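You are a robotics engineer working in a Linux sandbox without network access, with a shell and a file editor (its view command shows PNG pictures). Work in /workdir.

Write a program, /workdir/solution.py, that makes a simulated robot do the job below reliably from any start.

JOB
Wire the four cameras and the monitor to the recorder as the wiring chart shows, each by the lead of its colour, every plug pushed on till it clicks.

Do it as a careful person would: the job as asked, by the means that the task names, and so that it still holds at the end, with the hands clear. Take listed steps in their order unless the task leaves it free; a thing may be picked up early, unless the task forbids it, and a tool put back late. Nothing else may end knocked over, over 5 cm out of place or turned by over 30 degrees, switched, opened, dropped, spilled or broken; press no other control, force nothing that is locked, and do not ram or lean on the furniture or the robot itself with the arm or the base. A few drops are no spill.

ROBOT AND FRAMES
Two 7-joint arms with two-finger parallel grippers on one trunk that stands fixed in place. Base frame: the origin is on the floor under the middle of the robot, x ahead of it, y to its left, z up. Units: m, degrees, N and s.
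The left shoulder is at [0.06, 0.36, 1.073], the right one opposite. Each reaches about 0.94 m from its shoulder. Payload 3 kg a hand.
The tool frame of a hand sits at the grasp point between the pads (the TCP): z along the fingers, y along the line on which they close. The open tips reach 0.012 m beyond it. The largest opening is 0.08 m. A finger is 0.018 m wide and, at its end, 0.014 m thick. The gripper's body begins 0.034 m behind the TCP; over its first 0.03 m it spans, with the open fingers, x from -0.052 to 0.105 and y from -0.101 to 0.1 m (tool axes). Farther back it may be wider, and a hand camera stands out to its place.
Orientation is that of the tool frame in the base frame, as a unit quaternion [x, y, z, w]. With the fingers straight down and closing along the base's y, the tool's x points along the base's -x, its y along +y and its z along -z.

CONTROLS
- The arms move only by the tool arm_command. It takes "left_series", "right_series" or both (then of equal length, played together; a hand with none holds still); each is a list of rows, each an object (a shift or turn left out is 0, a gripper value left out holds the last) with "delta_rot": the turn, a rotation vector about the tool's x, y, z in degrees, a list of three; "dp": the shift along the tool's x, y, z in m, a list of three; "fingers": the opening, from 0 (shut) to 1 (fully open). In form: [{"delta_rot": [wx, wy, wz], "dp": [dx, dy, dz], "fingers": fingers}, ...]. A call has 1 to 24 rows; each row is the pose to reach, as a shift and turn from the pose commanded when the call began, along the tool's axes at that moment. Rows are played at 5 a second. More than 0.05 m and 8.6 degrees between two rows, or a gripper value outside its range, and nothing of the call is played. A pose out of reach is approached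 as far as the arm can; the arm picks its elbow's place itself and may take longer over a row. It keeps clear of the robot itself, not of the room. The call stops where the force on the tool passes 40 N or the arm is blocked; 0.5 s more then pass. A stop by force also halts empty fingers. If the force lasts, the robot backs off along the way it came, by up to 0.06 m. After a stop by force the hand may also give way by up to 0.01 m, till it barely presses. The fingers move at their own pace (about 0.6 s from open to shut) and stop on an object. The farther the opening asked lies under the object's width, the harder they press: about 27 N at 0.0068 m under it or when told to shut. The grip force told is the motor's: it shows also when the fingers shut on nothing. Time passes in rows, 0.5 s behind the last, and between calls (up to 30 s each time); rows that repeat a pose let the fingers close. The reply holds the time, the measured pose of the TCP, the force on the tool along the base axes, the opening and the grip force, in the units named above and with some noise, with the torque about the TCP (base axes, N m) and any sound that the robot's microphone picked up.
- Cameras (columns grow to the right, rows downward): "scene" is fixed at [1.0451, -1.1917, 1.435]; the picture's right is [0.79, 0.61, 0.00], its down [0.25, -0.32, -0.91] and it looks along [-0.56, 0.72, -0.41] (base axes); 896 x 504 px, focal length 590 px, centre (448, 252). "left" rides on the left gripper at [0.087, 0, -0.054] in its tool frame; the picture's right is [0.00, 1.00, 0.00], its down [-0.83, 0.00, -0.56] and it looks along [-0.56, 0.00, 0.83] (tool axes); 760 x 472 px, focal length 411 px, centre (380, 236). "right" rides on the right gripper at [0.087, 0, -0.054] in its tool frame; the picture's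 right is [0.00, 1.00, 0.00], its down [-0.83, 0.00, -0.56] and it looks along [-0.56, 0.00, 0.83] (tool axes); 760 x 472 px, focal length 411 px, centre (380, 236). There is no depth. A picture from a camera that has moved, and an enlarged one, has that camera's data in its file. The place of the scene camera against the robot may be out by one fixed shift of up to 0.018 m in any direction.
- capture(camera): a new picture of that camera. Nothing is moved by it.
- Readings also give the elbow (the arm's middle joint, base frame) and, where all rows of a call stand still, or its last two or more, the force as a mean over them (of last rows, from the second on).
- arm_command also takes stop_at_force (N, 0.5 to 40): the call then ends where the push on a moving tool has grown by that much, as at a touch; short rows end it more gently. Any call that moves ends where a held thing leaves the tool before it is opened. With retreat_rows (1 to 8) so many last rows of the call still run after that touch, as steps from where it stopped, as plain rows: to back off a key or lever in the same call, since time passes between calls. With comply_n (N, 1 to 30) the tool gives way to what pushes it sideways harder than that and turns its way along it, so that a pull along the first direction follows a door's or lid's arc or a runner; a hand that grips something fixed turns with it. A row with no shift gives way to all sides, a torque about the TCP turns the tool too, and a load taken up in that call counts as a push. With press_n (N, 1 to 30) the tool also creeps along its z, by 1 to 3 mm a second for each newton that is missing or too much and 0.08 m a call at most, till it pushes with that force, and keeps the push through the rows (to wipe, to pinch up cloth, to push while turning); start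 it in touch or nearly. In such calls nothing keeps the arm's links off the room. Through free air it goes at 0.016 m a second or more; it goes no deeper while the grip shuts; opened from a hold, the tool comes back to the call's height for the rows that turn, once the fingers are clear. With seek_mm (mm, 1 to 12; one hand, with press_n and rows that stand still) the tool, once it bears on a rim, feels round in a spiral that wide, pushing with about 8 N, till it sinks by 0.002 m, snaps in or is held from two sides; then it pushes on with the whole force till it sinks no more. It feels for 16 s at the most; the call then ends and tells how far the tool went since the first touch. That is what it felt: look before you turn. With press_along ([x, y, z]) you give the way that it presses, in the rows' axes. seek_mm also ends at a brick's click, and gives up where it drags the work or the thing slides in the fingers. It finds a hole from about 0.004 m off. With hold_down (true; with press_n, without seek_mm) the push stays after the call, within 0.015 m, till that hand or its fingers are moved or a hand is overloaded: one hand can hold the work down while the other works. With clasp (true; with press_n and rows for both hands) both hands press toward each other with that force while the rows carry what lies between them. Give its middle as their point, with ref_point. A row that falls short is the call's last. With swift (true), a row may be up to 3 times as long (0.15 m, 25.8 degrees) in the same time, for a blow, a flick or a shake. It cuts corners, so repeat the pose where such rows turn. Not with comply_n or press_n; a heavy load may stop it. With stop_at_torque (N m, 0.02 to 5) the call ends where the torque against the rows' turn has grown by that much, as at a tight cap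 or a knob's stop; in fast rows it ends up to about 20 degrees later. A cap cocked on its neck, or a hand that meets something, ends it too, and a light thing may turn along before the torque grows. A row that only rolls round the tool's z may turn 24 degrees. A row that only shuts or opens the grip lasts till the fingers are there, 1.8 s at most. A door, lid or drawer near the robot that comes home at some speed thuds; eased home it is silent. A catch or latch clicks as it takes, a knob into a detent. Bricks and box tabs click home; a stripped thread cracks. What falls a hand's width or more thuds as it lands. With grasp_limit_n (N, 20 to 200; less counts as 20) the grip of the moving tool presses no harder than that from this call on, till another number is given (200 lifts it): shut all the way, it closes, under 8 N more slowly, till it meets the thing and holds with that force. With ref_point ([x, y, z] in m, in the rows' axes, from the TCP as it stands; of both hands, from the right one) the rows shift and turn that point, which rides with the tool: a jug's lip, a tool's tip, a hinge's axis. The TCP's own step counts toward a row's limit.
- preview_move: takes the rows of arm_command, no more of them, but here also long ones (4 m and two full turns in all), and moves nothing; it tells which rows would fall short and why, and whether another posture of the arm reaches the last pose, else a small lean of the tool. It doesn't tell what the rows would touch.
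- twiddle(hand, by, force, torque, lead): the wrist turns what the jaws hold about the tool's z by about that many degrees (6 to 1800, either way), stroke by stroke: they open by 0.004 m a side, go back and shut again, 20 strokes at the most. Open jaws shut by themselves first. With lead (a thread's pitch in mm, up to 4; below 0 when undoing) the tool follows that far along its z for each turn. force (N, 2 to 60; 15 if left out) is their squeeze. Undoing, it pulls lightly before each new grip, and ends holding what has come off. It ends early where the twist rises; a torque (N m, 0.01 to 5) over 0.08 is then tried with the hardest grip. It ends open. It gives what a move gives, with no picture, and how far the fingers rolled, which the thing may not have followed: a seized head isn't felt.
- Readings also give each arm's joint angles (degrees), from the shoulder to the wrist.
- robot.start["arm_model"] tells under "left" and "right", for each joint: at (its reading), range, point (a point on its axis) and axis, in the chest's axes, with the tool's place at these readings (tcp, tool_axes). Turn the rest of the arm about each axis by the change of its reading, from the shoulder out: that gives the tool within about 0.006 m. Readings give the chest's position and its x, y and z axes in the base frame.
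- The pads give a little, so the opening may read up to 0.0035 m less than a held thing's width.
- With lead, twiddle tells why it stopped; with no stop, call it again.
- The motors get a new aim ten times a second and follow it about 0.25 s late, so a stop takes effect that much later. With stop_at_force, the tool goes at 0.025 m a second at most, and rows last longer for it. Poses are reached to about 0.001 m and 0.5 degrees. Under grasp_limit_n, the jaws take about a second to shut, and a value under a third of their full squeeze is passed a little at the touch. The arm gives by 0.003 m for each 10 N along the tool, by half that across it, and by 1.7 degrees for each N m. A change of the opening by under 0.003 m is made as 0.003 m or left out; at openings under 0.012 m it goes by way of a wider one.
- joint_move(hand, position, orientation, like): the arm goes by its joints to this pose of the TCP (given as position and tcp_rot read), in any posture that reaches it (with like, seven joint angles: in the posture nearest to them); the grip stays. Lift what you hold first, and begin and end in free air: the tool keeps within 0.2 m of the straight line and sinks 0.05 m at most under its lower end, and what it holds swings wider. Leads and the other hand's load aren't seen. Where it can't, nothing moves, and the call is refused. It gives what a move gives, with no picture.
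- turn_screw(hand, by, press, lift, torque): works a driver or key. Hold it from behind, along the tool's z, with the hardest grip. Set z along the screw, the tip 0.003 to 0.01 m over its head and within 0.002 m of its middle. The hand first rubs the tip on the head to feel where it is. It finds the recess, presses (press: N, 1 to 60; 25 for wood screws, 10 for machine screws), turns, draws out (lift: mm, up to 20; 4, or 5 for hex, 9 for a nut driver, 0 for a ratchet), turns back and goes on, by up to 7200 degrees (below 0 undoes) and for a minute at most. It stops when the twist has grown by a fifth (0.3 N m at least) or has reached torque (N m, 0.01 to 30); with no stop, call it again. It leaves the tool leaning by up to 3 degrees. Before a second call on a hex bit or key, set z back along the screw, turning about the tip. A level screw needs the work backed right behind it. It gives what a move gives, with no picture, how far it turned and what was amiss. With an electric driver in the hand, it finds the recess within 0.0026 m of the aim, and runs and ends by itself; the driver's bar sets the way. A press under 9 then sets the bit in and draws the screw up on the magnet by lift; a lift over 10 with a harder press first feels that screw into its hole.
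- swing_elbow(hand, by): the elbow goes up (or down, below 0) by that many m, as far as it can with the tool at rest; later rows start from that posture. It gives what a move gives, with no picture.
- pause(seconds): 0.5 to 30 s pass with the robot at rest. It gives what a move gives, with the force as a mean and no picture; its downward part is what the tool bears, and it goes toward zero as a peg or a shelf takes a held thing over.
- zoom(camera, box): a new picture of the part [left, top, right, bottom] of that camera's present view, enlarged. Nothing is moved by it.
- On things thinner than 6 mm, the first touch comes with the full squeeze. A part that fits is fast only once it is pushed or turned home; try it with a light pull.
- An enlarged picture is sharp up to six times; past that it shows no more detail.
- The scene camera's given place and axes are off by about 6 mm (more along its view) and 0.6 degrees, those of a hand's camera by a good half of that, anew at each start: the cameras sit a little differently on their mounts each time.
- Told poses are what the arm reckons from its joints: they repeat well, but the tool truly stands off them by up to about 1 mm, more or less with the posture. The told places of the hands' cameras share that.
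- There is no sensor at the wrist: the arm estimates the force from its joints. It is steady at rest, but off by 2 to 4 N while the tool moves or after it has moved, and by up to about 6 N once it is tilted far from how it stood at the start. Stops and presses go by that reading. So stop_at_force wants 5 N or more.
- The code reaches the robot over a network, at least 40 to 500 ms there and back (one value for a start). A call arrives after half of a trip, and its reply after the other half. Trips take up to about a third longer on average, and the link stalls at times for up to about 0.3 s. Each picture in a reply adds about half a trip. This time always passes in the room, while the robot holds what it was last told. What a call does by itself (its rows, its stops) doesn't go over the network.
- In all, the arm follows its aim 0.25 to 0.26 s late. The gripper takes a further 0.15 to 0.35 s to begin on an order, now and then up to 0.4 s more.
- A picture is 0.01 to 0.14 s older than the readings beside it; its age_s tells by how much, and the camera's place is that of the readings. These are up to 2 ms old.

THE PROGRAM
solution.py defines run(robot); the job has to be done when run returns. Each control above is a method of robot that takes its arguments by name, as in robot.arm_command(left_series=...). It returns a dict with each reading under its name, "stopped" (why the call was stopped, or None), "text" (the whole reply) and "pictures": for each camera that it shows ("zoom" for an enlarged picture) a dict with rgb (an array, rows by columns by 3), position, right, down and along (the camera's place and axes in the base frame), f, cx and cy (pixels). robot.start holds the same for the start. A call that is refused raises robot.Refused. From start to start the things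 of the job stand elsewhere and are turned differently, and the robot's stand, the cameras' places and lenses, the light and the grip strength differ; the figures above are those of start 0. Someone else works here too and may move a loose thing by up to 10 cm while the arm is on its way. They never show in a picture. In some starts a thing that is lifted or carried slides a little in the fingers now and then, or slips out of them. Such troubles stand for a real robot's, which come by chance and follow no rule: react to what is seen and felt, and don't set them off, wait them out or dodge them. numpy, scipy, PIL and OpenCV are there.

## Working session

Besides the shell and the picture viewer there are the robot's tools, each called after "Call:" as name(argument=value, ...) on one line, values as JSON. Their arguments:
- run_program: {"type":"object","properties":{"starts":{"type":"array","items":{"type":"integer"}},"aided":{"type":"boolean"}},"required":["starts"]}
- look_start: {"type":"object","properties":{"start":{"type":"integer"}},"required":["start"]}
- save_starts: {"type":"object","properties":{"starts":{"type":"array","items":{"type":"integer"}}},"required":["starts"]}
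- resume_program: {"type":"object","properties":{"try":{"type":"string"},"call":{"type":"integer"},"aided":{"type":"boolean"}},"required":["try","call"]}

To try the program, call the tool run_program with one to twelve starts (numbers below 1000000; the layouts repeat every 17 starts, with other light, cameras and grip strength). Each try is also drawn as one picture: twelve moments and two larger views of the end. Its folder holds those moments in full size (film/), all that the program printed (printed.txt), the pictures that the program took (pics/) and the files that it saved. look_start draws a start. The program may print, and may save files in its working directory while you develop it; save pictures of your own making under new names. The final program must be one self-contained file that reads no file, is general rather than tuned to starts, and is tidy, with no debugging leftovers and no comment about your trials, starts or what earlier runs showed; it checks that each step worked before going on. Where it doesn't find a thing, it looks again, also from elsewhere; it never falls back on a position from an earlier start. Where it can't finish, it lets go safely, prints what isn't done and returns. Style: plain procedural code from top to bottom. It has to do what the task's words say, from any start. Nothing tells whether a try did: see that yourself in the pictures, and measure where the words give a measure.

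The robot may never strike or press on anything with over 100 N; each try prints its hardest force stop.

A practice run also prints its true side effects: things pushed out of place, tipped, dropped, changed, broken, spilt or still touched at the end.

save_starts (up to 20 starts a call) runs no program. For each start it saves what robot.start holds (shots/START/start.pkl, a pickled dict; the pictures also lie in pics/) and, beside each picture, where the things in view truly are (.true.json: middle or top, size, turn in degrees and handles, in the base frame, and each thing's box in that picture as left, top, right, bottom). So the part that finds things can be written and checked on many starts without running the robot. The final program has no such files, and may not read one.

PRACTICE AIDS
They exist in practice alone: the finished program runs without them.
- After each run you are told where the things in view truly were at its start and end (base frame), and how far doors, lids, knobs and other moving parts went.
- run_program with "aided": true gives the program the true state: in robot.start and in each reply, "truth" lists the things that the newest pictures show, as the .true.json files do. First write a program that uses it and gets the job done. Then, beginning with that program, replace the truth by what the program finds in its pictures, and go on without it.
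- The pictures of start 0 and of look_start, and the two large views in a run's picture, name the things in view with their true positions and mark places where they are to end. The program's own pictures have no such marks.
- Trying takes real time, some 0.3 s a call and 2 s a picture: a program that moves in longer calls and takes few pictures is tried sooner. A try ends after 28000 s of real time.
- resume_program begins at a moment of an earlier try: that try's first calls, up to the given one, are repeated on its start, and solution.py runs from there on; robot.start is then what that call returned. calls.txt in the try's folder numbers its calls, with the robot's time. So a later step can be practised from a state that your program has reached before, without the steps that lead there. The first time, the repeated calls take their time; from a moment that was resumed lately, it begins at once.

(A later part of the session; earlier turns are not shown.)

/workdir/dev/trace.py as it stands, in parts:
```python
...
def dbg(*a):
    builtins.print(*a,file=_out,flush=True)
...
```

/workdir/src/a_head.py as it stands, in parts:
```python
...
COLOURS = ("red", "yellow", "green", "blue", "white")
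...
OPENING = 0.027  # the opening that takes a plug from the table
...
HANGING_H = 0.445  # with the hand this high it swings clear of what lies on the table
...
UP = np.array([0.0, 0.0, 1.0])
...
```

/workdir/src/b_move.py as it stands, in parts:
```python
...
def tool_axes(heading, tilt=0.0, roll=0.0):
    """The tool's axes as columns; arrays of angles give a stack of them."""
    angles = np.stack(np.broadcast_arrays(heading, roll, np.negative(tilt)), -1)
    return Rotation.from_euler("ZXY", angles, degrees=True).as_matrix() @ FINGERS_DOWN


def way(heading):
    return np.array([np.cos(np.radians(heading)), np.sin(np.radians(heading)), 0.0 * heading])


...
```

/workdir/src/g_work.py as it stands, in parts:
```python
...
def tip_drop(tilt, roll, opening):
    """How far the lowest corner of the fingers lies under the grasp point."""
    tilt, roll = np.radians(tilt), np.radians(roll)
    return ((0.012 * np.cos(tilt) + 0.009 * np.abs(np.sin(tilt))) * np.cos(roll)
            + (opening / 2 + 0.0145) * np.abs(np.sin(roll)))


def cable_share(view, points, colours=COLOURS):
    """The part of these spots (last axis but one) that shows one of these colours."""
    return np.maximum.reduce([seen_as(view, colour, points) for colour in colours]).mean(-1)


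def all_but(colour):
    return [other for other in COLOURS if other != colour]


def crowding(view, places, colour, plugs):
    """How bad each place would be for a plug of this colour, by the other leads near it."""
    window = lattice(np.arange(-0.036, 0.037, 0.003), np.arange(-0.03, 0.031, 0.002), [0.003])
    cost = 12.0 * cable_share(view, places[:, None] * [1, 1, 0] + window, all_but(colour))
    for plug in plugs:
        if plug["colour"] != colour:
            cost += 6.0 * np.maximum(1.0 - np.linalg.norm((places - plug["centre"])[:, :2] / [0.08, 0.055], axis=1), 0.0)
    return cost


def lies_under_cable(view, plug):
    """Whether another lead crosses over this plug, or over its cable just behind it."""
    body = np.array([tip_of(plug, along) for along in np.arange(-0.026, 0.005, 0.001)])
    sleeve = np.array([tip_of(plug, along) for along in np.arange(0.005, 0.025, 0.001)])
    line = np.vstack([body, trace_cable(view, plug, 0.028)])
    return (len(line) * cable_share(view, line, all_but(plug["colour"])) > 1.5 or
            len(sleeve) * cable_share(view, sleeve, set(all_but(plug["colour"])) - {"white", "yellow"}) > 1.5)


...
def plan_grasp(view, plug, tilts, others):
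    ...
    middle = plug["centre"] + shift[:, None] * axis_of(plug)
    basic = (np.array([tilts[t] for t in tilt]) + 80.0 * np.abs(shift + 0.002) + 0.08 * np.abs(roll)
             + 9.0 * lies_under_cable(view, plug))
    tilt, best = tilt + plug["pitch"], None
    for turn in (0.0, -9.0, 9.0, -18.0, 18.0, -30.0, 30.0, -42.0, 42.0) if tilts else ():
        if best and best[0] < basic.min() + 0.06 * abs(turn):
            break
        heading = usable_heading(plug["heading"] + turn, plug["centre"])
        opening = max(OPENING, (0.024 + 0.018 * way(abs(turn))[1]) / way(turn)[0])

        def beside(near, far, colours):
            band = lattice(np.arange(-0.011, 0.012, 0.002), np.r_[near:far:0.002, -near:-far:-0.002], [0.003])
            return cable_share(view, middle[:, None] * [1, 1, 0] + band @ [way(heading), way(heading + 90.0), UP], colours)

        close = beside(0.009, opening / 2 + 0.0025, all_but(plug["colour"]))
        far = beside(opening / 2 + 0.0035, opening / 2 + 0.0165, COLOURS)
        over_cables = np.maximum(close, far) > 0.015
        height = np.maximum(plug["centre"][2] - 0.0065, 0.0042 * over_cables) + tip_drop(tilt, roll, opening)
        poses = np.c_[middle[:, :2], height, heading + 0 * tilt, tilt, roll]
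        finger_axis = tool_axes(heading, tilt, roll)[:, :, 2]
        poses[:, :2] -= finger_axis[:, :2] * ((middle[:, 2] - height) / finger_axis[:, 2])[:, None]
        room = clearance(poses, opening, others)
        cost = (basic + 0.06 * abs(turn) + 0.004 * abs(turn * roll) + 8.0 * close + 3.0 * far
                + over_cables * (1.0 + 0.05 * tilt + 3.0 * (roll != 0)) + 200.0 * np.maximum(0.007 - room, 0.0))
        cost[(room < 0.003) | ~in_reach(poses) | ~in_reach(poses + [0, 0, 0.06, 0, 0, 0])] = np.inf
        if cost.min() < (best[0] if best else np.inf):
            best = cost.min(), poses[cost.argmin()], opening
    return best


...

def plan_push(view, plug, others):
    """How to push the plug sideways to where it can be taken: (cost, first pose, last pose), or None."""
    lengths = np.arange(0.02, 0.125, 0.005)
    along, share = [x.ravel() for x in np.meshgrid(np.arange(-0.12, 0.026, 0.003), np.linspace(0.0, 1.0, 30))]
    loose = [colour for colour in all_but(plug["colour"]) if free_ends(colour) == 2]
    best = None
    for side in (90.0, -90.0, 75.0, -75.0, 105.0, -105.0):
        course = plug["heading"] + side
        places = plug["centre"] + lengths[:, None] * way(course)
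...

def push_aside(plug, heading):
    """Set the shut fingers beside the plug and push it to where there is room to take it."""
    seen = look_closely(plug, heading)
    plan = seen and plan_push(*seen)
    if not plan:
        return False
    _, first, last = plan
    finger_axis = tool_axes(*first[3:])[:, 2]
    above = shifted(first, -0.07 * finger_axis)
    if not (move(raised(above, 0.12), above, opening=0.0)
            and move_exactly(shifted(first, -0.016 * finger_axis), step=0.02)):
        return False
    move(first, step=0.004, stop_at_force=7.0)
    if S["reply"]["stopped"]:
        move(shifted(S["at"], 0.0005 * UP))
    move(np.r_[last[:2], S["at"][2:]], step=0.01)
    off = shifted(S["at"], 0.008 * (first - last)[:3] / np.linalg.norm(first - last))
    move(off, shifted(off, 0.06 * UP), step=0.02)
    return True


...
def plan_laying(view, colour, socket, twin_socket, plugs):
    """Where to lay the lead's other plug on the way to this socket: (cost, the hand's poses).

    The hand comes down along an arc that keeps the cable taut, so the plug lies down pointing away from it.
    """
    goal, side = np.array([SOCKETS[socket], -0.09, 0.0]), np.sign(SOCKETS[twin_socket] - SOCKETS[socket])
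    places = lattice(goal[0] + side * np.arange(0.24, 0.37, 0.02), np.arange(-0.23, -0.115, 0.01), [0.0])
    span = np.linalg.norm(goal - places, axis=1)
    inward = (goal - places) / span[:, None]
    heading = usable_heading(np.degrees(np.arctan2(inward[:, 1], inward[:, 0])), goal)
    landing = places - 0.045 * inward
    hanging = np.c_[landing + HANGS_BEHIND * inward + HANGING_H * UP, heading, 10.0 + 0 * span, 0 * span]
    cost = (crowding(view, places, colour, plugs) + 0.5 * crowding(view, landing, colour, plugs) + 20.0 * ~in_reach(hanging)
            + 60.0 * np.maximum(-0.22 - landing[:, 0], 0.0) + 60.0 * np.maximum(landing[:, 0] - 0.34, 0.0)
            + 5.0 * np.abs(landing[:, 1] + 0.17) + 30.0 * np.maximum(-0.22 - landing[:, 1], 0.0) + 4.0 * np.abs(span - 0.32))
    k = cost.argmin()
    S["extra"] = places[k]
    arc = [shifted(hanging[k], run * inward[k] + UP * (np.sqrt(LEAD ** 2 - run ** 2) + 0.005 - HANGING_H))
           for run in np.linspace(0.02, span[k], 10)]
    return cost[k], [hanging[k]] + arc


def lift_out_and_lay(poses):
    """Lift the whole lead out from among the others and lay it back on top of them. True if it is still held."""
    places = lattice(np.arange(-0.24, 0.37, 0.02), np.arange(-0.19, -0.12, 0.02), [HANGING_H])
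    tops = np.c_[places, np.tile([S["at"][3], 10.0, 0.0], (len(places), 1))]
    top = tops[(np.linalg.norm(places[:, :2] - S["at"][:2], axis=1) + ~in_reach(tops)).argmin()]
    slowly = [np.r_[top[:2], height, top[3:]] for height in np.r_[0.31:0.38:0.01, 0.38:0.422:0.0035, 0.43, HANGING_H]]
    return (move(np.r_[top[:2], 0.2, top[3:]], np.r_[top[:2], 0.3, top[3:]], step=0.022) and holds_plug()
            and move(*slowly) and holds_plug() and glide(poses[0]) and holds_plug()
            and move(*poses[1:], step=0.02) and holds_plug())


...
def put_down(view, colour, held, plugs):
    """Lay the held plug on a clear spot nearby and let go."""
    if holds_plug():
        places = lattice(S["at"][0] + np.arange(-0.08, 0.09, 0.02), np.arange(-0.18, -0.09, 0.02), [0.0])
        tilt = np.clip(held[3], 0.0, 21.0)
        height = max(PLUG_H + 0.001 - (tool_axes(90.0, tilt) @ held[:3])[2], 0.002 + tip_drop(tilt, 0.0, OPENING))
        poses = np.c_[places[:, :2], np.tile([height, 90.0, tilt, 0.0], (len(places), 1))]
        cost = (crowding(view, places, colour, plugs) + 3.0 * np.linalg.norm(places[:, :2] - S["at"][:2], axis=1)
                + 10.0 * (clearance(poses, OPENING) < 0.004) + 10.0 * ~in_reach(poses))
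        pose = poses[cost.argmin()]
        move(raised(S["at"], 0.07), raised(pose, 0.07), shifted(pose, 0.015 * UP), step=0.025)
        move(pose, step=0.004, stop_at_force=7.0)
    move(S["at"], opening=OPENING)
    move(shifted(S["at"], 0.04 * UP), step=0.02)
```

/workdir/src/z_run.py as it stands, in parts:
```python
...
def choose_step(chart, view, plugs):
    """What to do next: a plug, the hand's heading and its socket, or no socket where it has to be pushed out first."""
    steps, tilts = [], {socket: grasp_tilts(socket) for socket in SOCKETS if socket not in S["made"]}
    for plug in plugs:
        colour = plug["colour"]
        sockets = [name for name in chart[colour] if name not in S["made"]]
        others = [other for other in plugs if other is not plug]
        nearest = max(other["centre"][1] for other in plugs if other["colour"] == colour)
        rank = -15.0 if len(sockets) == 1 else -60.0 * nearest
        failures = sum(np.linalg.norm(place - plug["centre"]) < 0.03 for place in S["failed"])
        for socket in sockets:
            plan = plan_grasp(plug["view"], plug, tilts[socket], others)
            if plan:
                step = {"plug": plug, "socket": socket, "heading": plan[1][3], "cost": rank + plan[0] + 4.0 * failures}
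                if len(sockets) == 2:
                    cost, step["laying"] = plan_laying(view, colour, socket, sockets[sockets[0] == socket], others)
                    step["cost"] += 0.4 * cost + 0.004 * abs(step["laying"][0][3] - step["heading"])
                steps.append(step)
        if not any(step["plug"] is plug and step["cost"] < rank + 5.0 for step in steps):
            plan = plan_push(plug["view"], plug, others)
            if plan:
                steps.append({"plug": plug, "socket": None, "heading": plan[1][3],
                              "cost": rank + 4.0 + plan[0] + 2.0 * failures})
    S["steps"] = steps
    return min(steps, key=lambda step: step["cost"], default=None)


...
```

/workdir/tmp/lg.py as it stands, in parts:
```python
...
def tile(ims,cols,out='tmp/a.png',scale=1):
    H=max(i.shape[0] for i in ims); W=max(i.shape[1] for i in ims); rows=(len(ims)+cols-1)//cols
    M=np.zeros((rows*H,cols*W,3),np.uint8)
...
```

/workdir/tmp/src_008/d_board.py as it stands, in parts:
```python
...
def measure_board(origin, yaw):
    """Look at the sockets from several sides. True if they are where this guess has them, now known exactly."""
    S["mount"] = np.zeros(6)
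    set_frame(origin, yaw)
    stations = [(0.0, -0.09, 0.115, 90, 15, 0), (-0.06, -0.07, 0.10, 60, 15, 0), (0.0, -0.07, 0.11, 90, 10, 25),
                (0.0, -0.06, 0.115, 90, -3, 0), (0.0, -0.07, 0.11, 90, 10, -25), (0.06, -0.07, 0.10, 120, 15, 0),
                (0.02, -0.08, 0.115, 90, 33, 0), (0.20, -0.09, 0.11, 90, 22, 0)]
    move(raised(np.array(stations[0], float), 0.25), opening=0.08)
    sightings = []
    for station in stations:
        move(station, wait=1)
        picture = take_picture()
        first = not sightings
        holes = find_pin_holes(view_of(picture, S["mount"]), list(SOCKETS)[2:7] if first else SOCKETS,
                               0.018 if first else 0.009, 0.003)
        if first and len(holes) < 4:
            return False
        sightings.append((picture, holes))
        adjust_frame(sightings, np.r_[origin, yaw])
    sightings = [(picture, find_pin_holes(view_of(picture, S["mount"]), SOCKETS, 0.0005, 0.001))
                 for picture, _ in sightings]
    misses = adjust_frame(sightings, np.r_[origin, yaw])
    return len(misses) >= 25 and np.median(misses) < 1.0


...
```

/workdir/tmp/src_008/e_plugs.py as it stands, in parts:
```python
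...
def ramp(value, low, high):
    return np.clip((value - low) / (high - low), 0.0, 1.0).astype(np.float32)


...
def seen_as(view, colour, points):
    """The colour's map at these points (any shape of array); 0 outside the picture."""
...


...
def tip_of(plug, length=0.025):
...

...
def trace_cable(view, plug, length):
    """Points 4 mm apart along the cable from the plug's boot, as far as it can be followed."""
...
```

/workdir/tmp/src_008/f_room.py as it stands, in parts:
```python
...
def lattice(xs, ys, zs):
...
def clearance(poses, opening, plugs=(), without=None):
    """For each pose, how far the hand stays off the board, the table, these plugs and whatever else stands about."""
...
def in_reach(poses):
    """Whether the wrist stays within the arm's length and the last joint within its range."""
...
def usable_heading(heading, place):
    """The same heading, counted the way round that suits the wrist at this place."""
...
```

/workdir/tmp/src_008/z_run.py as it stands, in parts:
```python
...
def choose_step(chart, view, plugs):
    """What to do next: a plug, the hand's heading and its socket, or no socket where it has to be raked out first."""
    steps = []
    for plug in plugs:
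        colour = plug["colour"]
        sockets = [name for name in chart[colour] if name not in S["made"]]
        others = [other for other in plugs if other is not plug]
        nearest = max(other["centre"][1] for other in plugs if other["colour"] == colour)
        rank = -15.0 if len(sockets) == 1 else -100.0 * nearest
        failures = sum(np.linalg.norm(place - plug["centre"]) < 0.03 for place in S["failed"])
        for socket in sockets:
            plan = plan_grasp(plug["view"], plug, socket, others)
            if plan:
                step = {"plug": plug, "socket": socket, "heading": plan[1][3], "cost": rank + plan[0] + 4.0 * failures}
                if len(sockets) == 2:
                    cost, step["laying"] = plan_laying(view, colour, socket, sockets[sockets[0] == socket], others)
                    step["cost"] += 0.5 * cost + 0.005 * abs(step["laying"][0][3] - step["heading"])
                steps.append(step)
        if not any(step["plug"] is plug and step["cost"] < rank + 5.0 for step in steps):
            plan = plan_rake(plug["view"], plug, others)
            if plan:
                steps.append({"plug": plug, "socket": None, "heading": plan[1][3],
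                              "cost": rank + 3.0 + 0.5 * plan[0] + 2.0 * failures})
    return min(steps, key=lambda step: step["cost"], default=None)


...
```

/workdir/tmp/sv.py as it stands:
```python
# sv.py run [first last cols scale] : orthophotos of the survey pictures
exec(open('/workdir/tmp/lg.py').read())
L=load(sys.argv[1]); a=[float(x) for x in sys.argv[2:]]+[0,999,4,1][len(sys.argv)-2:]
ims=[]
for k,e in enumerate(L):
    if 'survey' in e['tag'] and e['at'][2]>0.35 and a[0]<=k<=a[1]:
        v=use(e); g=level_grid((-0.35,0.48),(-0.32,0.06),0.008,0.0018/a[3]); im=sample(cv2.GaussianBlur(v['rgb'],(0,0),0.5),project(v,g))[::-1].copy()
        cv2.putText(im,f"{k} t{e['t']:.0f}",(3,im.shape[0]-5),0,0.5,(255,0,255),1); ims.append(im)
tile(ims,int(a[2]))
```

```bash
cd /workdir && python - <<'E'
p='src/d_board.py'; s=open(p).read()
s=s.replace('''                               0.018 if first else 0.009, 0.003)''','''                               *((0.013, 0.009) if first else (0.009, 0.003)))''')
open(p,'w').write(s)

p='src/g_work.py'; s=open(p).read()
a=s.index('def crowding'); b=s.index('def lies_under_cable')
s=s[:a]+'''def spots_around(places, headings, along, across):
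    """A grid of spots on the table round each place, laid out along its heading."""
    grid = lattice(along, across, [0.0])
    forward, left = [np.reshape(way(headings + turn).T, (-1, 1, 3)) for turn in (0.0, 90.0)]
    return places[:, None] * [1, 1, 0] + grid[:, :1] * forward + grid[:, 1:2] * left + 0.003 * UP


def crowding(view, places, headings, colour, plugs, doubt=0.0):
    """How bad each place would be for a plug of this colour, by the other leads near it, if it may be off by doubt."""
    along, across = np.arange(-0.021 - doubt, 0.022 + doubt, 0.003), np.arange(-0.04 - doubt, 0.041 + doubt, 0.002)
    weights = np.repeat(ramp(-np.abs(across), -0.04 - doubt, doubt - 0.016), len(along)) / len(along)
    spots = spots_around(places, headings, along, across)
    cost = 1.8 * np.maximum.reduce([seen_as(view, other, spots) for other in all_but(colour)]) @ weights
    for plug in plugs:
        if plug["colour"] != colour:
            apart = np.linalg.norm((places - plug["centre"])[:, :2] / [0.06 + doubt, 0.045 + doubt], axis=1)
            cost += 8.0 * np.maximum(1.0 - apart, 0.0)
    return cost


'''+s[b:]
a=s.index('        def beside(near'); b=s.index('        over_cables = ')
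s=s[:a]+'''        close, far = [cable_share(view, spots_around(middle, heading, np.arange(-0.011, 0.012, 0.002),
                                                     np.r_[inner:outer:0.002, -inner:-outer:-0.002]), colours)
                      for inner, outer, colours in ((0.009, opening / 2 + 0.0025, all_but(plug["colour"])),
                                                    (opening / 2 + 0.0035, opening / 2 + 0.0165, COLOURS))]
'''+s[b:]
s=s.replace('''        opening = max(OPENING, (0.024 + 0.018 * way(abs(turn))[1]) / way(turn)[0])

''','''        opening = max(OPENING, (0.024 + 0.018 * way(abs(turn))[1]) / way(turn)[0])
''')
s=s.replace("8.0 * close + 3.0 * far","6.0 * ramp(close, 0.01, 0.1) + 3.0 * far")
a=s.index('def plan_push'); b=s.index('def push_aside')
s=s[:a]+'''def push_length(view, plug, course, others):
    """How far the plug is best pushed on this course, by where it ends and what it meets on the way: (cost, length)."""
    lengths = np.arange(0.015, 0.125, 0.005)
    places = plug["centre"] + lengths[:, None] * way(course)
    takes = np.c_[places[:, :2], np.tile([0.016, usable_heading(plug["heading"], plug["centre"]), 14.0, 0.0], (len(places), 1))]
    along, share = [x.ravel() for x in np.meshgrid(np.arange(-0.12, 0.026, 0.003), np.linspace(0.0, 1.0, 30))]
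    reach = (lengths[:, None] + 0.008) * np.interp(along, [-0.12, -0.03], [0.4, 1.0])
    swept = plug["centre"] + along[:, None] * way(plug["heading"]) + (reach * share)[..., None] * way(course) - 0.005 * UP
    cost = (crowding(view, places, plug["heading"], plug["colour"], others) + 12.0 * lengths
            + 800.0 * (lengths + 0.008) * cable_share(view, swept, all_but(plug["colour"]))
            + 500.0 * np.clip(0.009 - clearance(takes, OPENING, others), 0.0, 0.009)
            + 150.0 * np.maximum(places[:, 1] + 0.085, 0.0) + 200.0 * np.maximum(-0.24 - places[:, 1], 0.0))
    return cost.min(), lengths[cost.argmin()]


def plan_push(view, plug, others):
    """How to push the plug sideways, by its body or its cable, to where it can be taken: (cost, first pose, last pose)."""
    cable = trace_cable(view, plug, 0.075)
    best = None
    for side in (90.0, -90.0, 70.0, -70.0, 110.0, -110.0):
        course = plug["heading"] + side
        worth, length = push_length(view, plug, course, others)
        if worth > 12.0:
            continue
        # Each touch: a point on the side to be pushed, how high the fingertips may stay there, and its cost.
        touches = [(tip_of(plug, -0.006) - (0.0087 + 0.014 * abs(way(side)[0])) * way(course), 0.005, 0.0)]
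        for index in range(3, len(cable) - 3, 3):
            piece = cable[max(index - 4, 0):index + 5]
            behind = ((cable[index] - piece) @ way(course)).max() + 0.0025
            touches.append((cable[index] - behind * way(course), 0.001, 0.5 + 0.1 * index))
        # The back of the fingers pushes when the hand faces against the course, their front when it faces along it.
        which, facing, tilt = [x.ravel() for x in np.meshgrid(range(len(touches)), [180.0, 0.0], [0.0, 12.0, 24.0])]
        point, tips, extra = [np.array([touches[k][part] for k in which]) for part in range(3)]
        lean, height = np.where(facing, tilt, -tilt), tips + tip_drop(tilt, 0.0, 0.0)
        gap = 0.003 + (0.009 - (height - point[:, 2]) * way(lean)[1]) / way(tilt)[0]
        first = np.c_[(point - gap[:, None] * way(course))[:, :2], height, usable_heading(course + facing, plug["centre"]),
                      tilt, 0 * tilt]
        last = first + np.r_[(length + 0.003) * way(course), 0, 0, 0]
        above = first - np.c_[0.03 * tool_axes(*first[:, 3:].T)[:, :, 2], np.zeros((len(first), 3))]
        room = np.minimum.reduce([clearance(first, 0.0, others + [plug]), clearance(above, 0.0),
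                                  clearance((first + last) / 2, 0.0), clearance(last, 0.0)])
        landing, lane = [cable_share(view, spots_around(point, course, along, np.arange(-0.016, 0.017, 0.002)),
                                     all_but(plug["colour"]))
                         for along in (np.arange(-0.024, 0.0, 0.002), np.arange(-0.024, length, 0.002))]
        cost = (worth + extra + 0.02 * abs(abs(side) - 90.0) + 0.03 * np.abs(lean - 6.0) + 5.0 * (lean < 0)
                + 200.0 * np.maximum(0.004 - room, 0.0) + 8.0 * landing + 60.0 * lane * (which > 0))
        cost[(room < 0.001) | ~in_reach(first) | ~in_reach(last)] = np.inf
        if cost.min() < (best[0] if best else np.inf):
            best = cost.min(), first[cost.argmin()], last[cost.argmin()]
    return best


'''+s[b:]
s=s.replace('''    cost = (crowding(view, places, colour, plugs) + 0.5 * crowding(view, landing, colour, plugs) + 20.0 * ~in_reach(hanging)
''','''    cost = (crowding(view, places + [0.0, 0.01, 0.0], heading, colour, plugs, 0.015) + 20.0 * ~in_reach(hanging)
''')
s=s.replace("np.r_[0.31:0.38:0.01, 0.38:0.422:0.0035, 0.43, HANGING_H]","np.r_[0.31:0.375:0.01, 0.376:0.392:0.003, 0.393:0.418:0.001, 0.422, 0.43, HANGING_H]")
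s=s.replace("cost = (crowding(view, places, colour, plugs) + 3.0","cost = (crowding(view, places, 90.0, colour, plugs) + 3.0")
open(p,'w').write(s)

p='src/z_run.py'; s=open(p).read()
s=s.replace("-60.0 * nearest","-100.0 * nearest").replace("rank + 4.0 + plan[0]","rank + 3.0 + plan[0]").replace('step["cost"] < rank + 5.0','step["cost"] < rank + 4.0').replace('step["cost"] += 0.4 * cost','step["cost"] += 0.25 * cost')
open(p,'w').write(s)
E
./mk.sh dev/log.py dev/trace.py; python tmp/t20.py 008_start23 009_start24:9:22:30:68
```

```text
008_start23 13 covered [] 3.2
    b(-0.24,-0.061)>None@90:8.8 b(0.18,-0.050)>None@73:9.7 b(-0.24,-0.061)>YARD@138:10.2 b(-0.24,-0.061)>CH 4@138:10.7 b(0.18,-0.050)>CH 4@45:10.8 b(0.18,-0.050)>YARD@45:11.0 g(-0.26,-0.141)>CH 3@178:14.9
    push [np.float64(0.806), array([-2.3700e-01, -4.3000e-02,  1.9000e-02,  9.0041e+01,  1.2000e+01,
        0.0000e+00]), array([-2.3700e-01, -8.1000e-02,  1.9000e-02,  9.0041e+01,  1.2000e+01,
        0.0000e+00])]
009_start24 9 covered [] 2.5
    b(0.23,-0.040)>None@88:6.0 g(-0.20,-0.089)>SHED@172:10.2 g(-0.20,-0.089)>CH 3@172:10.6 g(0.22,-0.140)>SHED@-6:11.0 g(0.22,-0.140)>CH 3@-6:12.5 b(-0.19,-0.015)>None@85:16.5 y(0.35,-0.164)>DOOR@-0:17.2
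    push [np.float64(1.527), array([ 2.2200e-01, -2.1000e-02,  1.9000e-02,  8.7734e+01,  1.2000e+01,
        0.0000e+00]), array([ 2.2000e-01, -7.9000e-02,  1.9000e-02,  8.7734e+01,  1.2000e+01,
        0.0000e+00])]
009_start24 22 covered [('blue', np.float64(0.23))] 2.0
    b(-0.19,-0.015)>None@85:7.7 b(0.23,-0.040)>None@88:11.6 y(0.36,-0.164)>DOOR@-0:16.9 y(0.36,-0.164)>CH 2@-0:17.5 y(-0.06,-0.159)>DOOR@178:17.9 w(-0.20,-0.172)>MONITOR@177:18.9 y(-0.06,-0.159)>CH 2@178:19.8
    push [np.float64(3.251), array([-1.2900e-01, -1.0000e-02,  1.6000e-02,  8.4516e+01,  2.4000e+01,
        0.0000e+00]), array([-1.3700e-01, -9.8000e-02,  1.6000e-02,  8.4516e+01,  2.4000e+01,
        0.0000e+00])]
009_start24 30 covered [('blue', np.float64(0.23))] 1.9
    y(0.06,-0.155)>CH 2@-29:-7.6 y(0.06,-0.155)>None@41:-7.2 b(-0.19,-0.015)>None@84:10.7 b(0.23,-0.040)>None@88:11.0 r(-0.10,-0.223)>CH 1@179:22.4 r(0.32,-0.227)>GATE@-0:22.5 w(0.22,-0.197)>MONITOR@-3:23.0
009_start24 68 covered [('blue', np.float64(0.23))] 1.4
    b(-0.19,-0.015)>None@85:14.8 b(0.23,-0.040)>None@88:16.6
    push [np.float64(10.296), array([-1.1700e-01, -1.2000e-02,  1.6000e-02,  8.4926e+01,  2.4000e+01,
        0.0000e+00]), array([-1.2400e-01, -9.5000e-02,  1.6000e-02,  8.4926e+01,  2.4000e+01,
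        0.0000e+00])]
```

Call:
run_program(starts=[23,28], aided=true)

```text
start 23: the program ran to its end; ended at 600 s after 315 calls; force stops 0; side effects: none; picture: runs/010_start23/film.png
truly, at the start (base frame, m): yellow patch lead middle [0.589, 0.002, 0.743]; yellow patch plug middle [0.441, 0.151, 0.748], turned 31.0 degrees; yellow patch plug middle [0.738, -0.146, 0.748], turned 32.0 degrees; blue patch lead middle [0.585, 0.159, 0.743]; blue patch plug middle [0.432, 0.304, 0.748], turned 32.0 degrees; blue patch plug middle [0.737, 0.015, 0.748], turned 33.0 degrees; red patch lead middle [0.599, -0.096, 0.743]; red patch plug middle [0.456, 0.057, 0.748], turned 31.0 degrees; red patch plug middle [0.742, -0.249, 0.748], turned 11.0 degrees; green patch lead middle [0.509, 0.109, 0.743]; green patch plug middle [0.363, 0.26, 0.748], turned 37.0 degrees; green patch plug middle [0.656, -0.041, 0.748], turned 37.0 degrees; white patch lead middle [0.509, -0.004, 0.744]; white patch plug middle [0.346, 0.128, 0.748], turned 29.0 degrees; white patch plug middle [0.676, -0.131, 0.748], turned 23.0 degrees; red cap middle [0.847, -0.291, 0.747], turned 135.0 degrees
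truly, at the end (base frame, m): yellow patch lead middle [0.471, 0.185, 0.754]; yellow patch plug middle [0.612, 0.19, 0.773], turned 134.0 degrees; yellow patch plug middle [0.475, 0.327, 0.774], turned 81.0 degrees; blue patch lead middle [0.525, 0.131, 0.754]; blue patch plug middle [0.532, 0.27, 0.774], turned 153.0 degrees; blue patch plug middle [0.664, 0.138, 0.774], turned 166.0 degrees; red patch lead middle [0.595, 0.066, 0.759]; red patch plug middle [0.586, 0.216, 0.774], turned -154.0 degrees; red patch plug middle [0.744, 0.058, 0.774], turned -45.0 degrees; green patch lead middle [0.651, 0.015, 0.755]; green patch plug middle [0.801, 0.001, 0.774], turned 130.0 degrees; green patch plug middle [0.638, 0.164, 0.774], turned 13.0 degrees; white patch lead middle [0.718, -0.05, 0.756]; white patch plug middle [0.692, 0.11, 0.773], turned 41.0 degrees; white patch plug middle [0.866, -0.064, 0.774], turned 123.0 degrees
made {'YARD': 'blue', 'CH 4': 'blue', 'SHED': 'green', 'CH 3': 'green', 'DOOR': 'yellow', 'CH 2': 'yellow', 'OUT': 'white', 'CH 1': 'red', 'GATE': 'red', 'MONITOR': 'white'}

start 28: the program ran to its end; ended at 690 s after 309 calls; force stops 0; side effects: none; picture: runs/010_start28/film.png
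truly, at the start (base frame, m): yellow patch lead middle [0.711, -0.074, 0.744]; yellow patch plug middle [0.6, 0.099, 0.748], turned 52.0 degrees; yellow patch plug middle [0.798, -0.263, 0.748], turned 9.0 degrees; blue patch lead middle [0.672, 0.048, 0.743]; blue patch plug middle [0.519, 0.191, 0.748], turned 15.0 degrees; blue patch plug middle [0.825, -0.096, 0.748], turned 28.0 degrees; red patch lead middle [0.532, -0.138, 0.743]; red patch plug middle [0.385, 0.012, 0.748], turned 35.0 degrees; red patch plug middle [0.678, -0.289, 0.748], turned 35.0 degrees; green patch lead middle [0.663, -0.021, 0.743]; green patch plug middle [0.515, 0.128, 0.748], turned 30.0 degrees; green patch plug middle [0.811, -0.169, 0.748], turned 38.0 degrees; white patch lead middle [0.575, -0.08, 0.743]; white patch plug middle [0.43, 0.071, 0.748], turned 37.0 degrees; white patch plug middle [0.722, -0.231, 0.748], turned 37.0 degrees
truly, at the end (base frame, m): yellow patch lead middle [0.498, 0.083, 0.758]; yellow patch plug middle [0.644, 0.083, 0.774], turned -49.0 degrees; yellow patch plug middle [0.511, 0.221, 0.774], turned -87.0 degrees; blue patch lead middle [0.56, 0.025, 0.756]; blue patch plug middle [0.567, 0.164, 0.773], turned 117.0 degrees; blue patch plug middle [0.7, 0.031, 0.773], turned -90.0 degrees; red patch lead middle [0.507, -0.048, 0.737]; red patch plug middle [0.621, 0.11, 0.774], turned 92.0 degrees; red patch plug middle [0.449, -0.142, 0.606], turned -118.0 degrees; green patch lead middle [0.69, -0.094, 0.755]; green patch plug middle [0.673, 0.058, 0.775], turned -139.0 degrees; green patch plug middle [0.836, -0.105, 0.775], turned 131.0 degrees; white patch lead middle [0.751, -0.151, 0.754]; white patch plug middle [0.725, 0.006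, 0.772], turned -43.0 degrees; white patch plug middle [0.901, -0.17, 0.774], turned 131.0 degrees
made {'CH 2': 'yellow', 'SHED': 'green', 'CH 3': 'green', 'MONITOR': 'white', 'OUT': 'white', 'YARD': 'blue', 'DOOR': 'yellow', 'CH 4': 'blue', 'CH 1': 'red'}
```

```bash
cd /workdir && cat > tmp/br.sh <<'E'
#!/bin/bash
# brief log
grep -v -E "^(adjust|guess|look_closely|survey|      [rygbw]\(|    fit2|      alt)" /workdir/runs/$1/dbg.txt | awk '/^    plan/{p=$0; next} /^grasp/{print $0, p; p=""; next} /mv t.*ok=True/ && !/heard/{next} /heard: snap/ && !/pop/{next} /^(push_on|lift_out).*True$/{next} {print}' | sed -e 's/cpu=[0-9.]* //; s/=========== //; s/ 0.0080\]/]/; s/ p-*0 s[0-9.]*//; s/truth inhand/T/; s/(hand tilt [0-9.-]*)//; s/ 0.4450 / /; s/ 10.0 0.0\]/]/' | cut -c1-${2:-200}
E
chmod +x tmp/br.sh; tmp/br.sh 010_start23;  python tmp/sv.py 010_start23 0 999 4 1; cp tmp/a.png tmp/b.png;  python tmp/sv.py 010_start28 0 999 4 1
```

```text
choose_step t=32 pic9: 8.8 blue[-0.2436 -0.0616] hd180 m0.80 None 90 
    push plan 0.9 [-0.2387 -0.0422 0.0186 91.0 12.0 0.0] -> [-0.2378 -0.0902 0.0186 91.0 12.0 0.0]
push_aside t=50 pic10: True
choose_step t=54 pic11: 5.5 blue[-0.2375 -0.1079] hd199 m0.77 YARD 199 [0.0900 -0.1200 172.9]
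grasp t=73 pic13: [-0.0020 0.0000 0.0073 10.0]     plan 0.0 [-0.2351 -0.1057 0.0149 199.8] turn 0 open 0.027
    lay at [0.0900 -0.1200 0.0000]
see_held_plug t=98 pic18: [-0.0030 -0.0003 0.0086 10.0] m0.59 T [-0.0025 0.0005 0.0081] tilt 90 
choose_step t=114 pic19: -14.4 blue[0.0776 -0.0466] hd55 m0.80 CH 4 64 
grasp t=130 pic21: [-0.0019 0.0000 0.0073 10.0]     plan 0.6 [0.0762 -0.0485 0.0149 64.2] turn 9 open 0.027
see_held_plug t=132 pic23: [-0.0019 -0.0003 0.0083 10.0] m0.62 T [-0.0022 0.0001 0.0079] tilt 91 
choose_step t=157 pic26: 14.9 green[-0.2616 -0.1410] hd177 m0.69 SHED 177 [-0.0700 -0.1200 5.7]
grasp t=174 pic28: [-0.0020 0.0000 0.0073 10.0]     plan 0.0 [-0.2591 -0.1400 0.0149 178.3] turn 0 open 0.027
    lay at [-0.0700 -0.1200 0.0000]
see_held_plug t=204 pic33: [-0.0015 -0.0003 0.0086 11.0] m0.61 T [-0.0018 -0.0001 0.0083] tilt 90 
choose_step t=220 pic34: -15.0 green[-0.0701 -0.0969] hd151 m0.71 CH 3 151 
grasp t=235 pic36: [-0.0020 0.0000 0.0073 10.0]     plan 0.0 [-0.0682 -0.0969 0.0149 151.7] turn 0 open 0.027
see_held_plug t=238 pic38: [-0.0020 -0.0003 0.0096 11.0] m0.64 T [-0.0013 0.0005 0.0095] tilt 89 
choose_step t=254 pic39: 16.6 yellow[0.2884 -0.1646] hd1 m0.93 DOOR 1 [0.1300 -0.1200 175.2]
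grasp t=268 pic41: [-0.0020 0.0000 0.0073 10.0]     plan 0.0 [0.2858 -0.1640 0.0149 -0.1] turn 0 open 0.027
    lay at [0.1300 -0.1200 0.0000]
see_held_plug t=300 pic46: [-0.0030 -0.0004 0.0086 10.0] m0.62 T [-0.0020 0.0004 0.0079] tilt 91 
choose_step t=316 pic47: -10.3 yellow[0.1135 -0.1373] hd13 m0.97 CH 2 -17 
grasp t=334 pic49: [-0.0044 0.0000 0.0083 6.0]     plan 5.4 [0.1072 -0.1372 0.0171 -30.1 6.0 0.0] turn -42 open 0.049
see_held_plug t=339 pic51: [-0.0089 -0.0007 0.0096 4.0] m0.52 T [-0.0092 -0.0000 0.0101] tilt 93 
choose_step t=355 pic52: 20.1 white[-0.1844 -0.2465] hd181 m0.71 OUT 181 [0.3140 -0.1800 159.4]
grasp t=371 pic54: [-0.0020 0.0000 0.0073 10.0]     plan 0.0 [-0.1795 -0.2454 0.0165 182.1] turn 0 open 0.027
    lay at [0.3140 -0.1800 0.0000]
see_held_plug t=399 pic59: [0.0000 -0.0010 0.0093 11.0] m0.50 T [-0.0001 -0.0004 0.0094] tilt 90 
choose_step t=415 pic60: -14.5 white[0.3655 -0.0970] hd40 m0.83 MONITOR 40 
grasp t=431 pic62: [-0.0019 0.0000 0.0092 21.0]     plan 0.5 [0.3621 -0.0992 0.0159 41.1 21.0 0.0] turn 0 open 0.027
see_held_plug t=434 pic64: [-0.0004 -0.0007 0.0095 22.0] m0.52 T [-0.0011 0.0002 0.0091] tilt 90 
choose_step t=456 pic65: 22.1 red[-0.0535 -0.2190] hd183 m0.85 CH 1 183 [0.2860 -0.2000 163.0]
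grasp t=472 pic67: [-0.0020 0.0000 0.0073 10.0]     plan 0.0 [-0.0505 -0.2179 0.0149 184.1] turn 0 open 0.027
    lay at [0.2860 -0.2000 0.0000]
see_held_plug t=500 pic72: [-0.0030 -0.0004 0.0093 11.0] m0.62 T [-0.0021 0.0006 0.0090] tilt 90 
choose_step t=515 pic73: -9.4 red[0.2778 -0.1350] hd11 m0.79 None 121 
    push plan 3.2 [0.2608 -0.1133 0.0170 119.4 0.0 0.0] -> [0.2843 -0.1551 0.0170 119.4 0.0 0.0]
    mv t=528.3 ok=True goal[0.2843 -0.1551 0.0170 119.4 0.0 0.0] meas[0.2848 -0.1557 0.0174 119.4 0.2 0.0] F=[0.6, 0.8, -1.0] w=0.0 heard: pop 
push_aside t=530 pic74: True
choose_step t=534 pic75: -15.0 red[0.2550 -0.2211] hd335 m0.82 GATE -25 
grasp t=548 pic77: [-0.0020 0.0000 0.0073 10.0]     plan 0.0 [0.2523 -0.2194 0.0149 -26.8] turn 0 open 0.027
see_held_plug t=552 pic79: [-0.0015 -0.0004 0.0076 8.0] m0.62 T [-0.0018 -0.0004 0.0078] tilt 93 
choose_step t=568 pic80: -14.5 white[0.3675 -0.0873] hd49 m0.79 MONITOR 49 
grasp t=582 pic82: [-0.0019 0.0000 0.0092 21.0]     plan 0.5 [0.3644 -0.0898 0.0159 50.7 21.0 0.0] turn 0 open 0.027
see_held_plug t=585 pic84: [-0.0004 -0.0004 0.0097 22.0] m0.51 T [-0.0010 0.0008 0.0094] tilt 90 
      
choose_step t=600 pic85: None
made {'YARD': 'blue', 'CH 4': 'blue', 'SHED': 'green', 'CH 3': 'green', 'DOOR': 'yellow', 'CH 2': 'yellow', 'OUT': 'white', 'CH 1': 'red', 'GATE': 'red', 'MONITOR': 'white'}
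```

View /workdir/tmp/b.png

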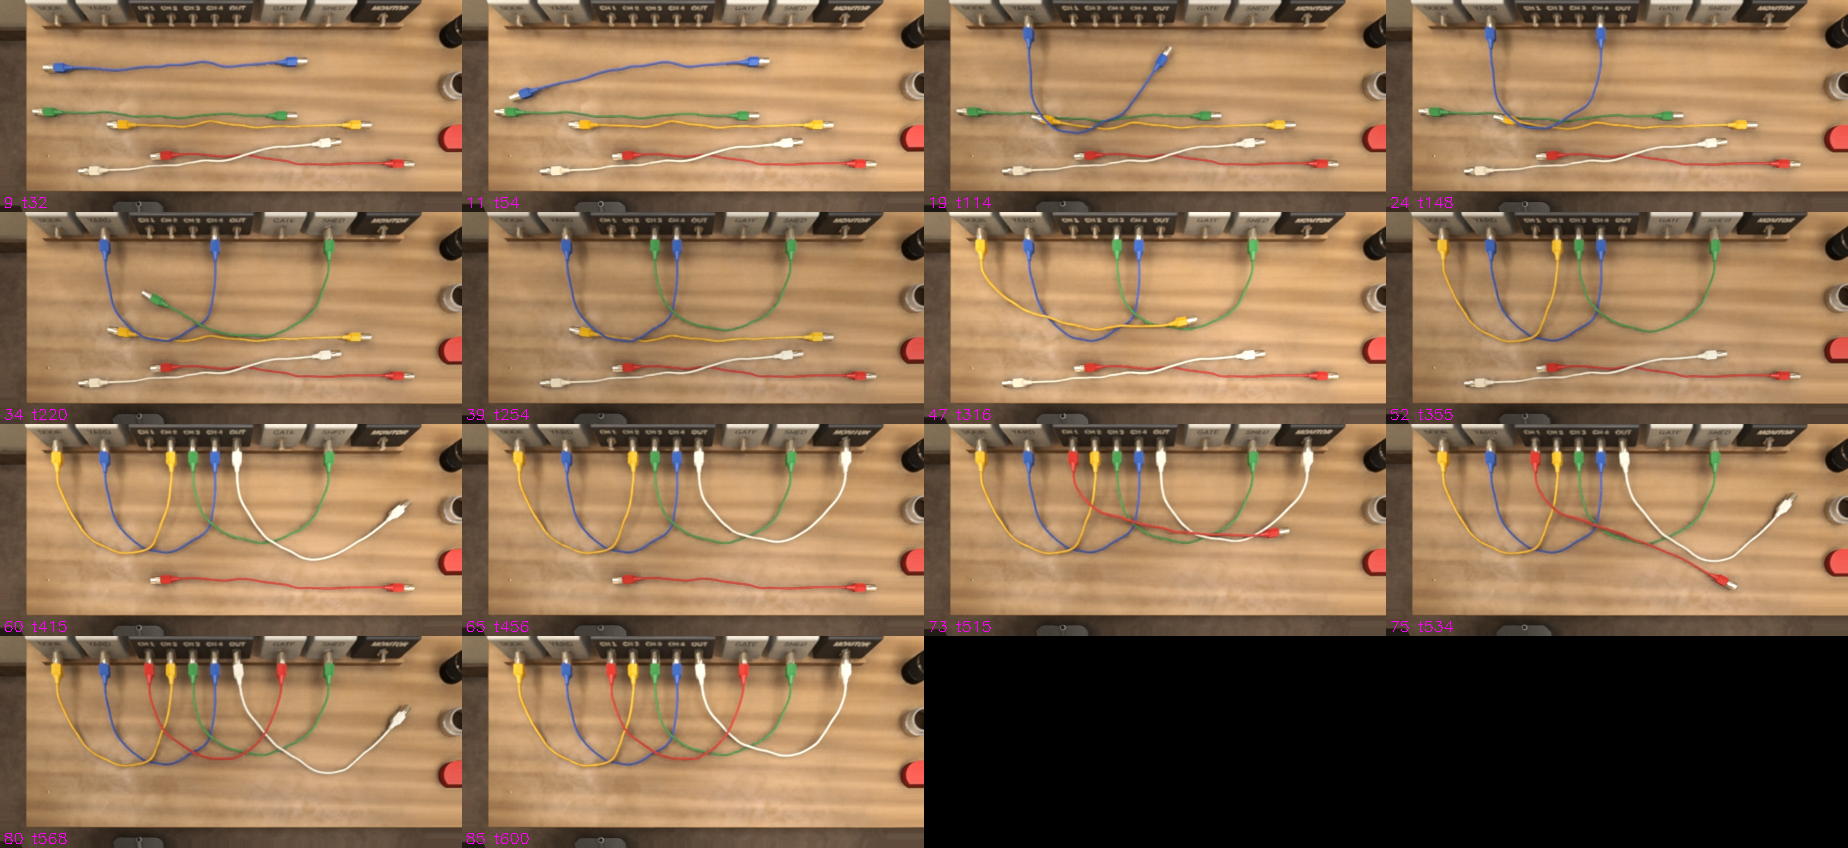

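```bash
cd /workdir && tmp/br.sh 010_start28 | grep -v see_held
```

```text
choose_step t=37 pic9: 4.8 yellow[0.3148 -0.1546] hd346 m0.88 DOOR -14 [0.0900 -0.1400 171.1]
grasp t=56 pic11: [-0.0020 0.0000 0.0073 10.0]     plan 0.0 [0.3131 -0.1536 0.0149 -15.5] turn 0 open 0.027
    lay at [0.0900 -0.1400 0.0000]
choose_step t=108 pic17: -13.0 yellow[0.0791 -0.1050] hd21 m0.95 CH 2 21 
grasp t=128 pic19: [-0.0060 0.0000 0.0098 6.0]     plan 2.6 [0.0733 -0.1067 0.0171 19.9 6.0 0.0] turn 0 open 0.027
choose_step t=159 pic22: 9.4 green[0.2589 -0.0819] hd7 m0.72 SHED 7 [-0.0100 -0.1400 11.8]
grasp t=179 pic24: [-0.0019 0.0000 0.0123 18.0]     plan 1.5 [0.2544 -0.0835 0.0190 5.3 18.0 7.0] turn 0 open 0.027
    lay at [-0.0100 -0.1400 0.0000]
choose_step t=224 pic30: -12.3 green[-0.0090 -0.1674] hd161 m0.74 CH 3 170 
grasp t=243 pic32: [0.0020 0.0000 0.0089 6.0]     plan 2.9 [-0.0113 -0.1669 0.0171 171.0 6.0 0.0] turn 9 open 0.027
choose_step t=272 pic35: 13.6 blue[-0.2027 -0.0304] hd179 m0.80 None 89 
    push plan 3.0 [-0.1654 -0.0181 0.0156 90.6 24.0 0.0] -> [-0.1647 -0.0911 0.0156 90.6 24.0 0.0]
push_aside t=289 pic36: True
choose_step t=294 pic37: 6.0 blue[-0.2026 -0.0968] hd180 m0.81 YARD 162 [0.1300 -0.1200 173.9]
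    mv t=309.1 ok=False goal[-0.2012 -0.0964 0.0171 181.0 6.0 0.0] meas[-0.2013 -0.0949 0.0275 181.5 5.7 0.0] F=[0.8, -0.6, 1.4] w=0.027 stopped in row 5 (right hand): the force on the tool changed by
grasp t=309 pic39: None     plan 1.8 [-0.2012 -0.0964 0.0171 181.0 6.0 0.0] turn 0 open 0.027
choose_step t=314 pic40: 10.4 blue[-0.2031 -0.0966] hd179 m0.82 YARD 161 [0.1300 -0.1200 173.9]
    mv t=329.3 ok=False goal[-0.2013 -0.0963 0.0171 180.8 6.0 0.0] meas[-0.2001 -0.0958 0.0270 181.3 5.8 0.3] F=[-1.1, -0.1, 1.1] w=0.0272 stopped in row 5 (right hand): the force on the tool changed 
grasp t=329 pic42: None     plan 1.8 [-0.2013 -0.0963 0.0171 180.8 6.0 0.0] turn 0 open 0.027
choose_step t=334 pic43: 13.9 white[0.2405 -0.1793] hd3 m0.80 MONITOR 3 [0.0020 -0.1600 12.3]
grasp t=352 pic45: [-0.0019 0.0000 0.0092 21.0]     plan 0.6 [0.2358 -0.1792 0.0159 2.7 21.0 0.0] turn 0 open 0.027
    lay at [0.0020 -0.1600 0.0000]
choose_step t=398 pic51: -15.0 white[-0.0089 -0.1704] hd176 m0.78 OUT 176 
grasp t=418 pic53: [-0.0020 0.0000 0.0073 10.0]     plan 0.0 [-0.0071 -0.1703 0.0149 176.6] turn 0 open 0.027
choose_step t=446 pic56: 11.9 blue[-0.2029 -0.0968] hd180 m0.81 YARD 180 [0.1900 -0.2100 160.6]
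grasp t=466 pic58: [-0.0056 0.0000 0.0080 10.0]     plan 1.6 [-0.1969 -0.0964 0.0149 199.4] turn 18 open 0.031
    lay at [0.1900 -0.2100 0.0000]
    mv t=469.3 ok=True goal[-0.1800 -0.1300 0.3000 199.4] meas[-0.1802 -0.1290 0.3007 199.4 10.1 0.2] F=[-1.1, -1.8, -1.2] w=0.016 heard: pop 
choose_step t=521 pic64: -15.0 yellow[-0.2576 -0.1425] hd134 m0.95 DOOR 134 
    mv t=539.1 ok=False goal[-0.2497 -0.1511 0.0649 133.8] meas[-0.2493 -0.1515 0.0649 134.1 10.1 -0.1] F=[-2.1, -1.1, -0.7] w=0.0 stopped in row 3 (right hand): the held thing left the tool; the comm
grasp t=540 pic66: None     plan 0.0 [-0.2566 -0.1439 0.0149 133.8] turn 0 open 0.027
choose_step t=545 pic67: -15.0 yellow[-0.2758 -0.0969] hd129 m0.94 DOOR 129 
grasp t=562 pic69: [-0.0020 0.0000 0.0073 10.0]     plan 0.0 [-0.2749 -0.0982 0.0151 127.4] turn 0 open 0.027
choose_step t=582 pic72: -15.0 blue[0.1667 -0.2000] hd-2 m0.76 CH 4 -2 
grasp t=598 pic74: [-0.0020 0.0000 0.0073 10.0]     plan 0.0 [0.1640 -0.1998 0.0149 -3.0] turn 0 open 0.027
choose_step t=624 pic77: 25.4 red[-0.1690 -0.2517] hd175 m0.78 CH 1 175 [0.2860 -0.2000 163.0]
grasp t=640 pic79: [-0.0020 0.0000 0.0073 10.0]     plan 0.0 [-0.1674 -0.2516 0.0149 174.3] turn 0 open 0.027
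    lay at [0.2860 -0.2000 0.0000]
choose_step t=690 pic85: None
made {'CH 2': 'yellow', 'SHED': 'green', 'CH 3': 'green', 'MONITOR': 'white', 'OUT': 'white', 'YARD': 'blue', 'DOOR': 'yellow', 'CH 4': 'blue', 'CH 1': 'red'}
```

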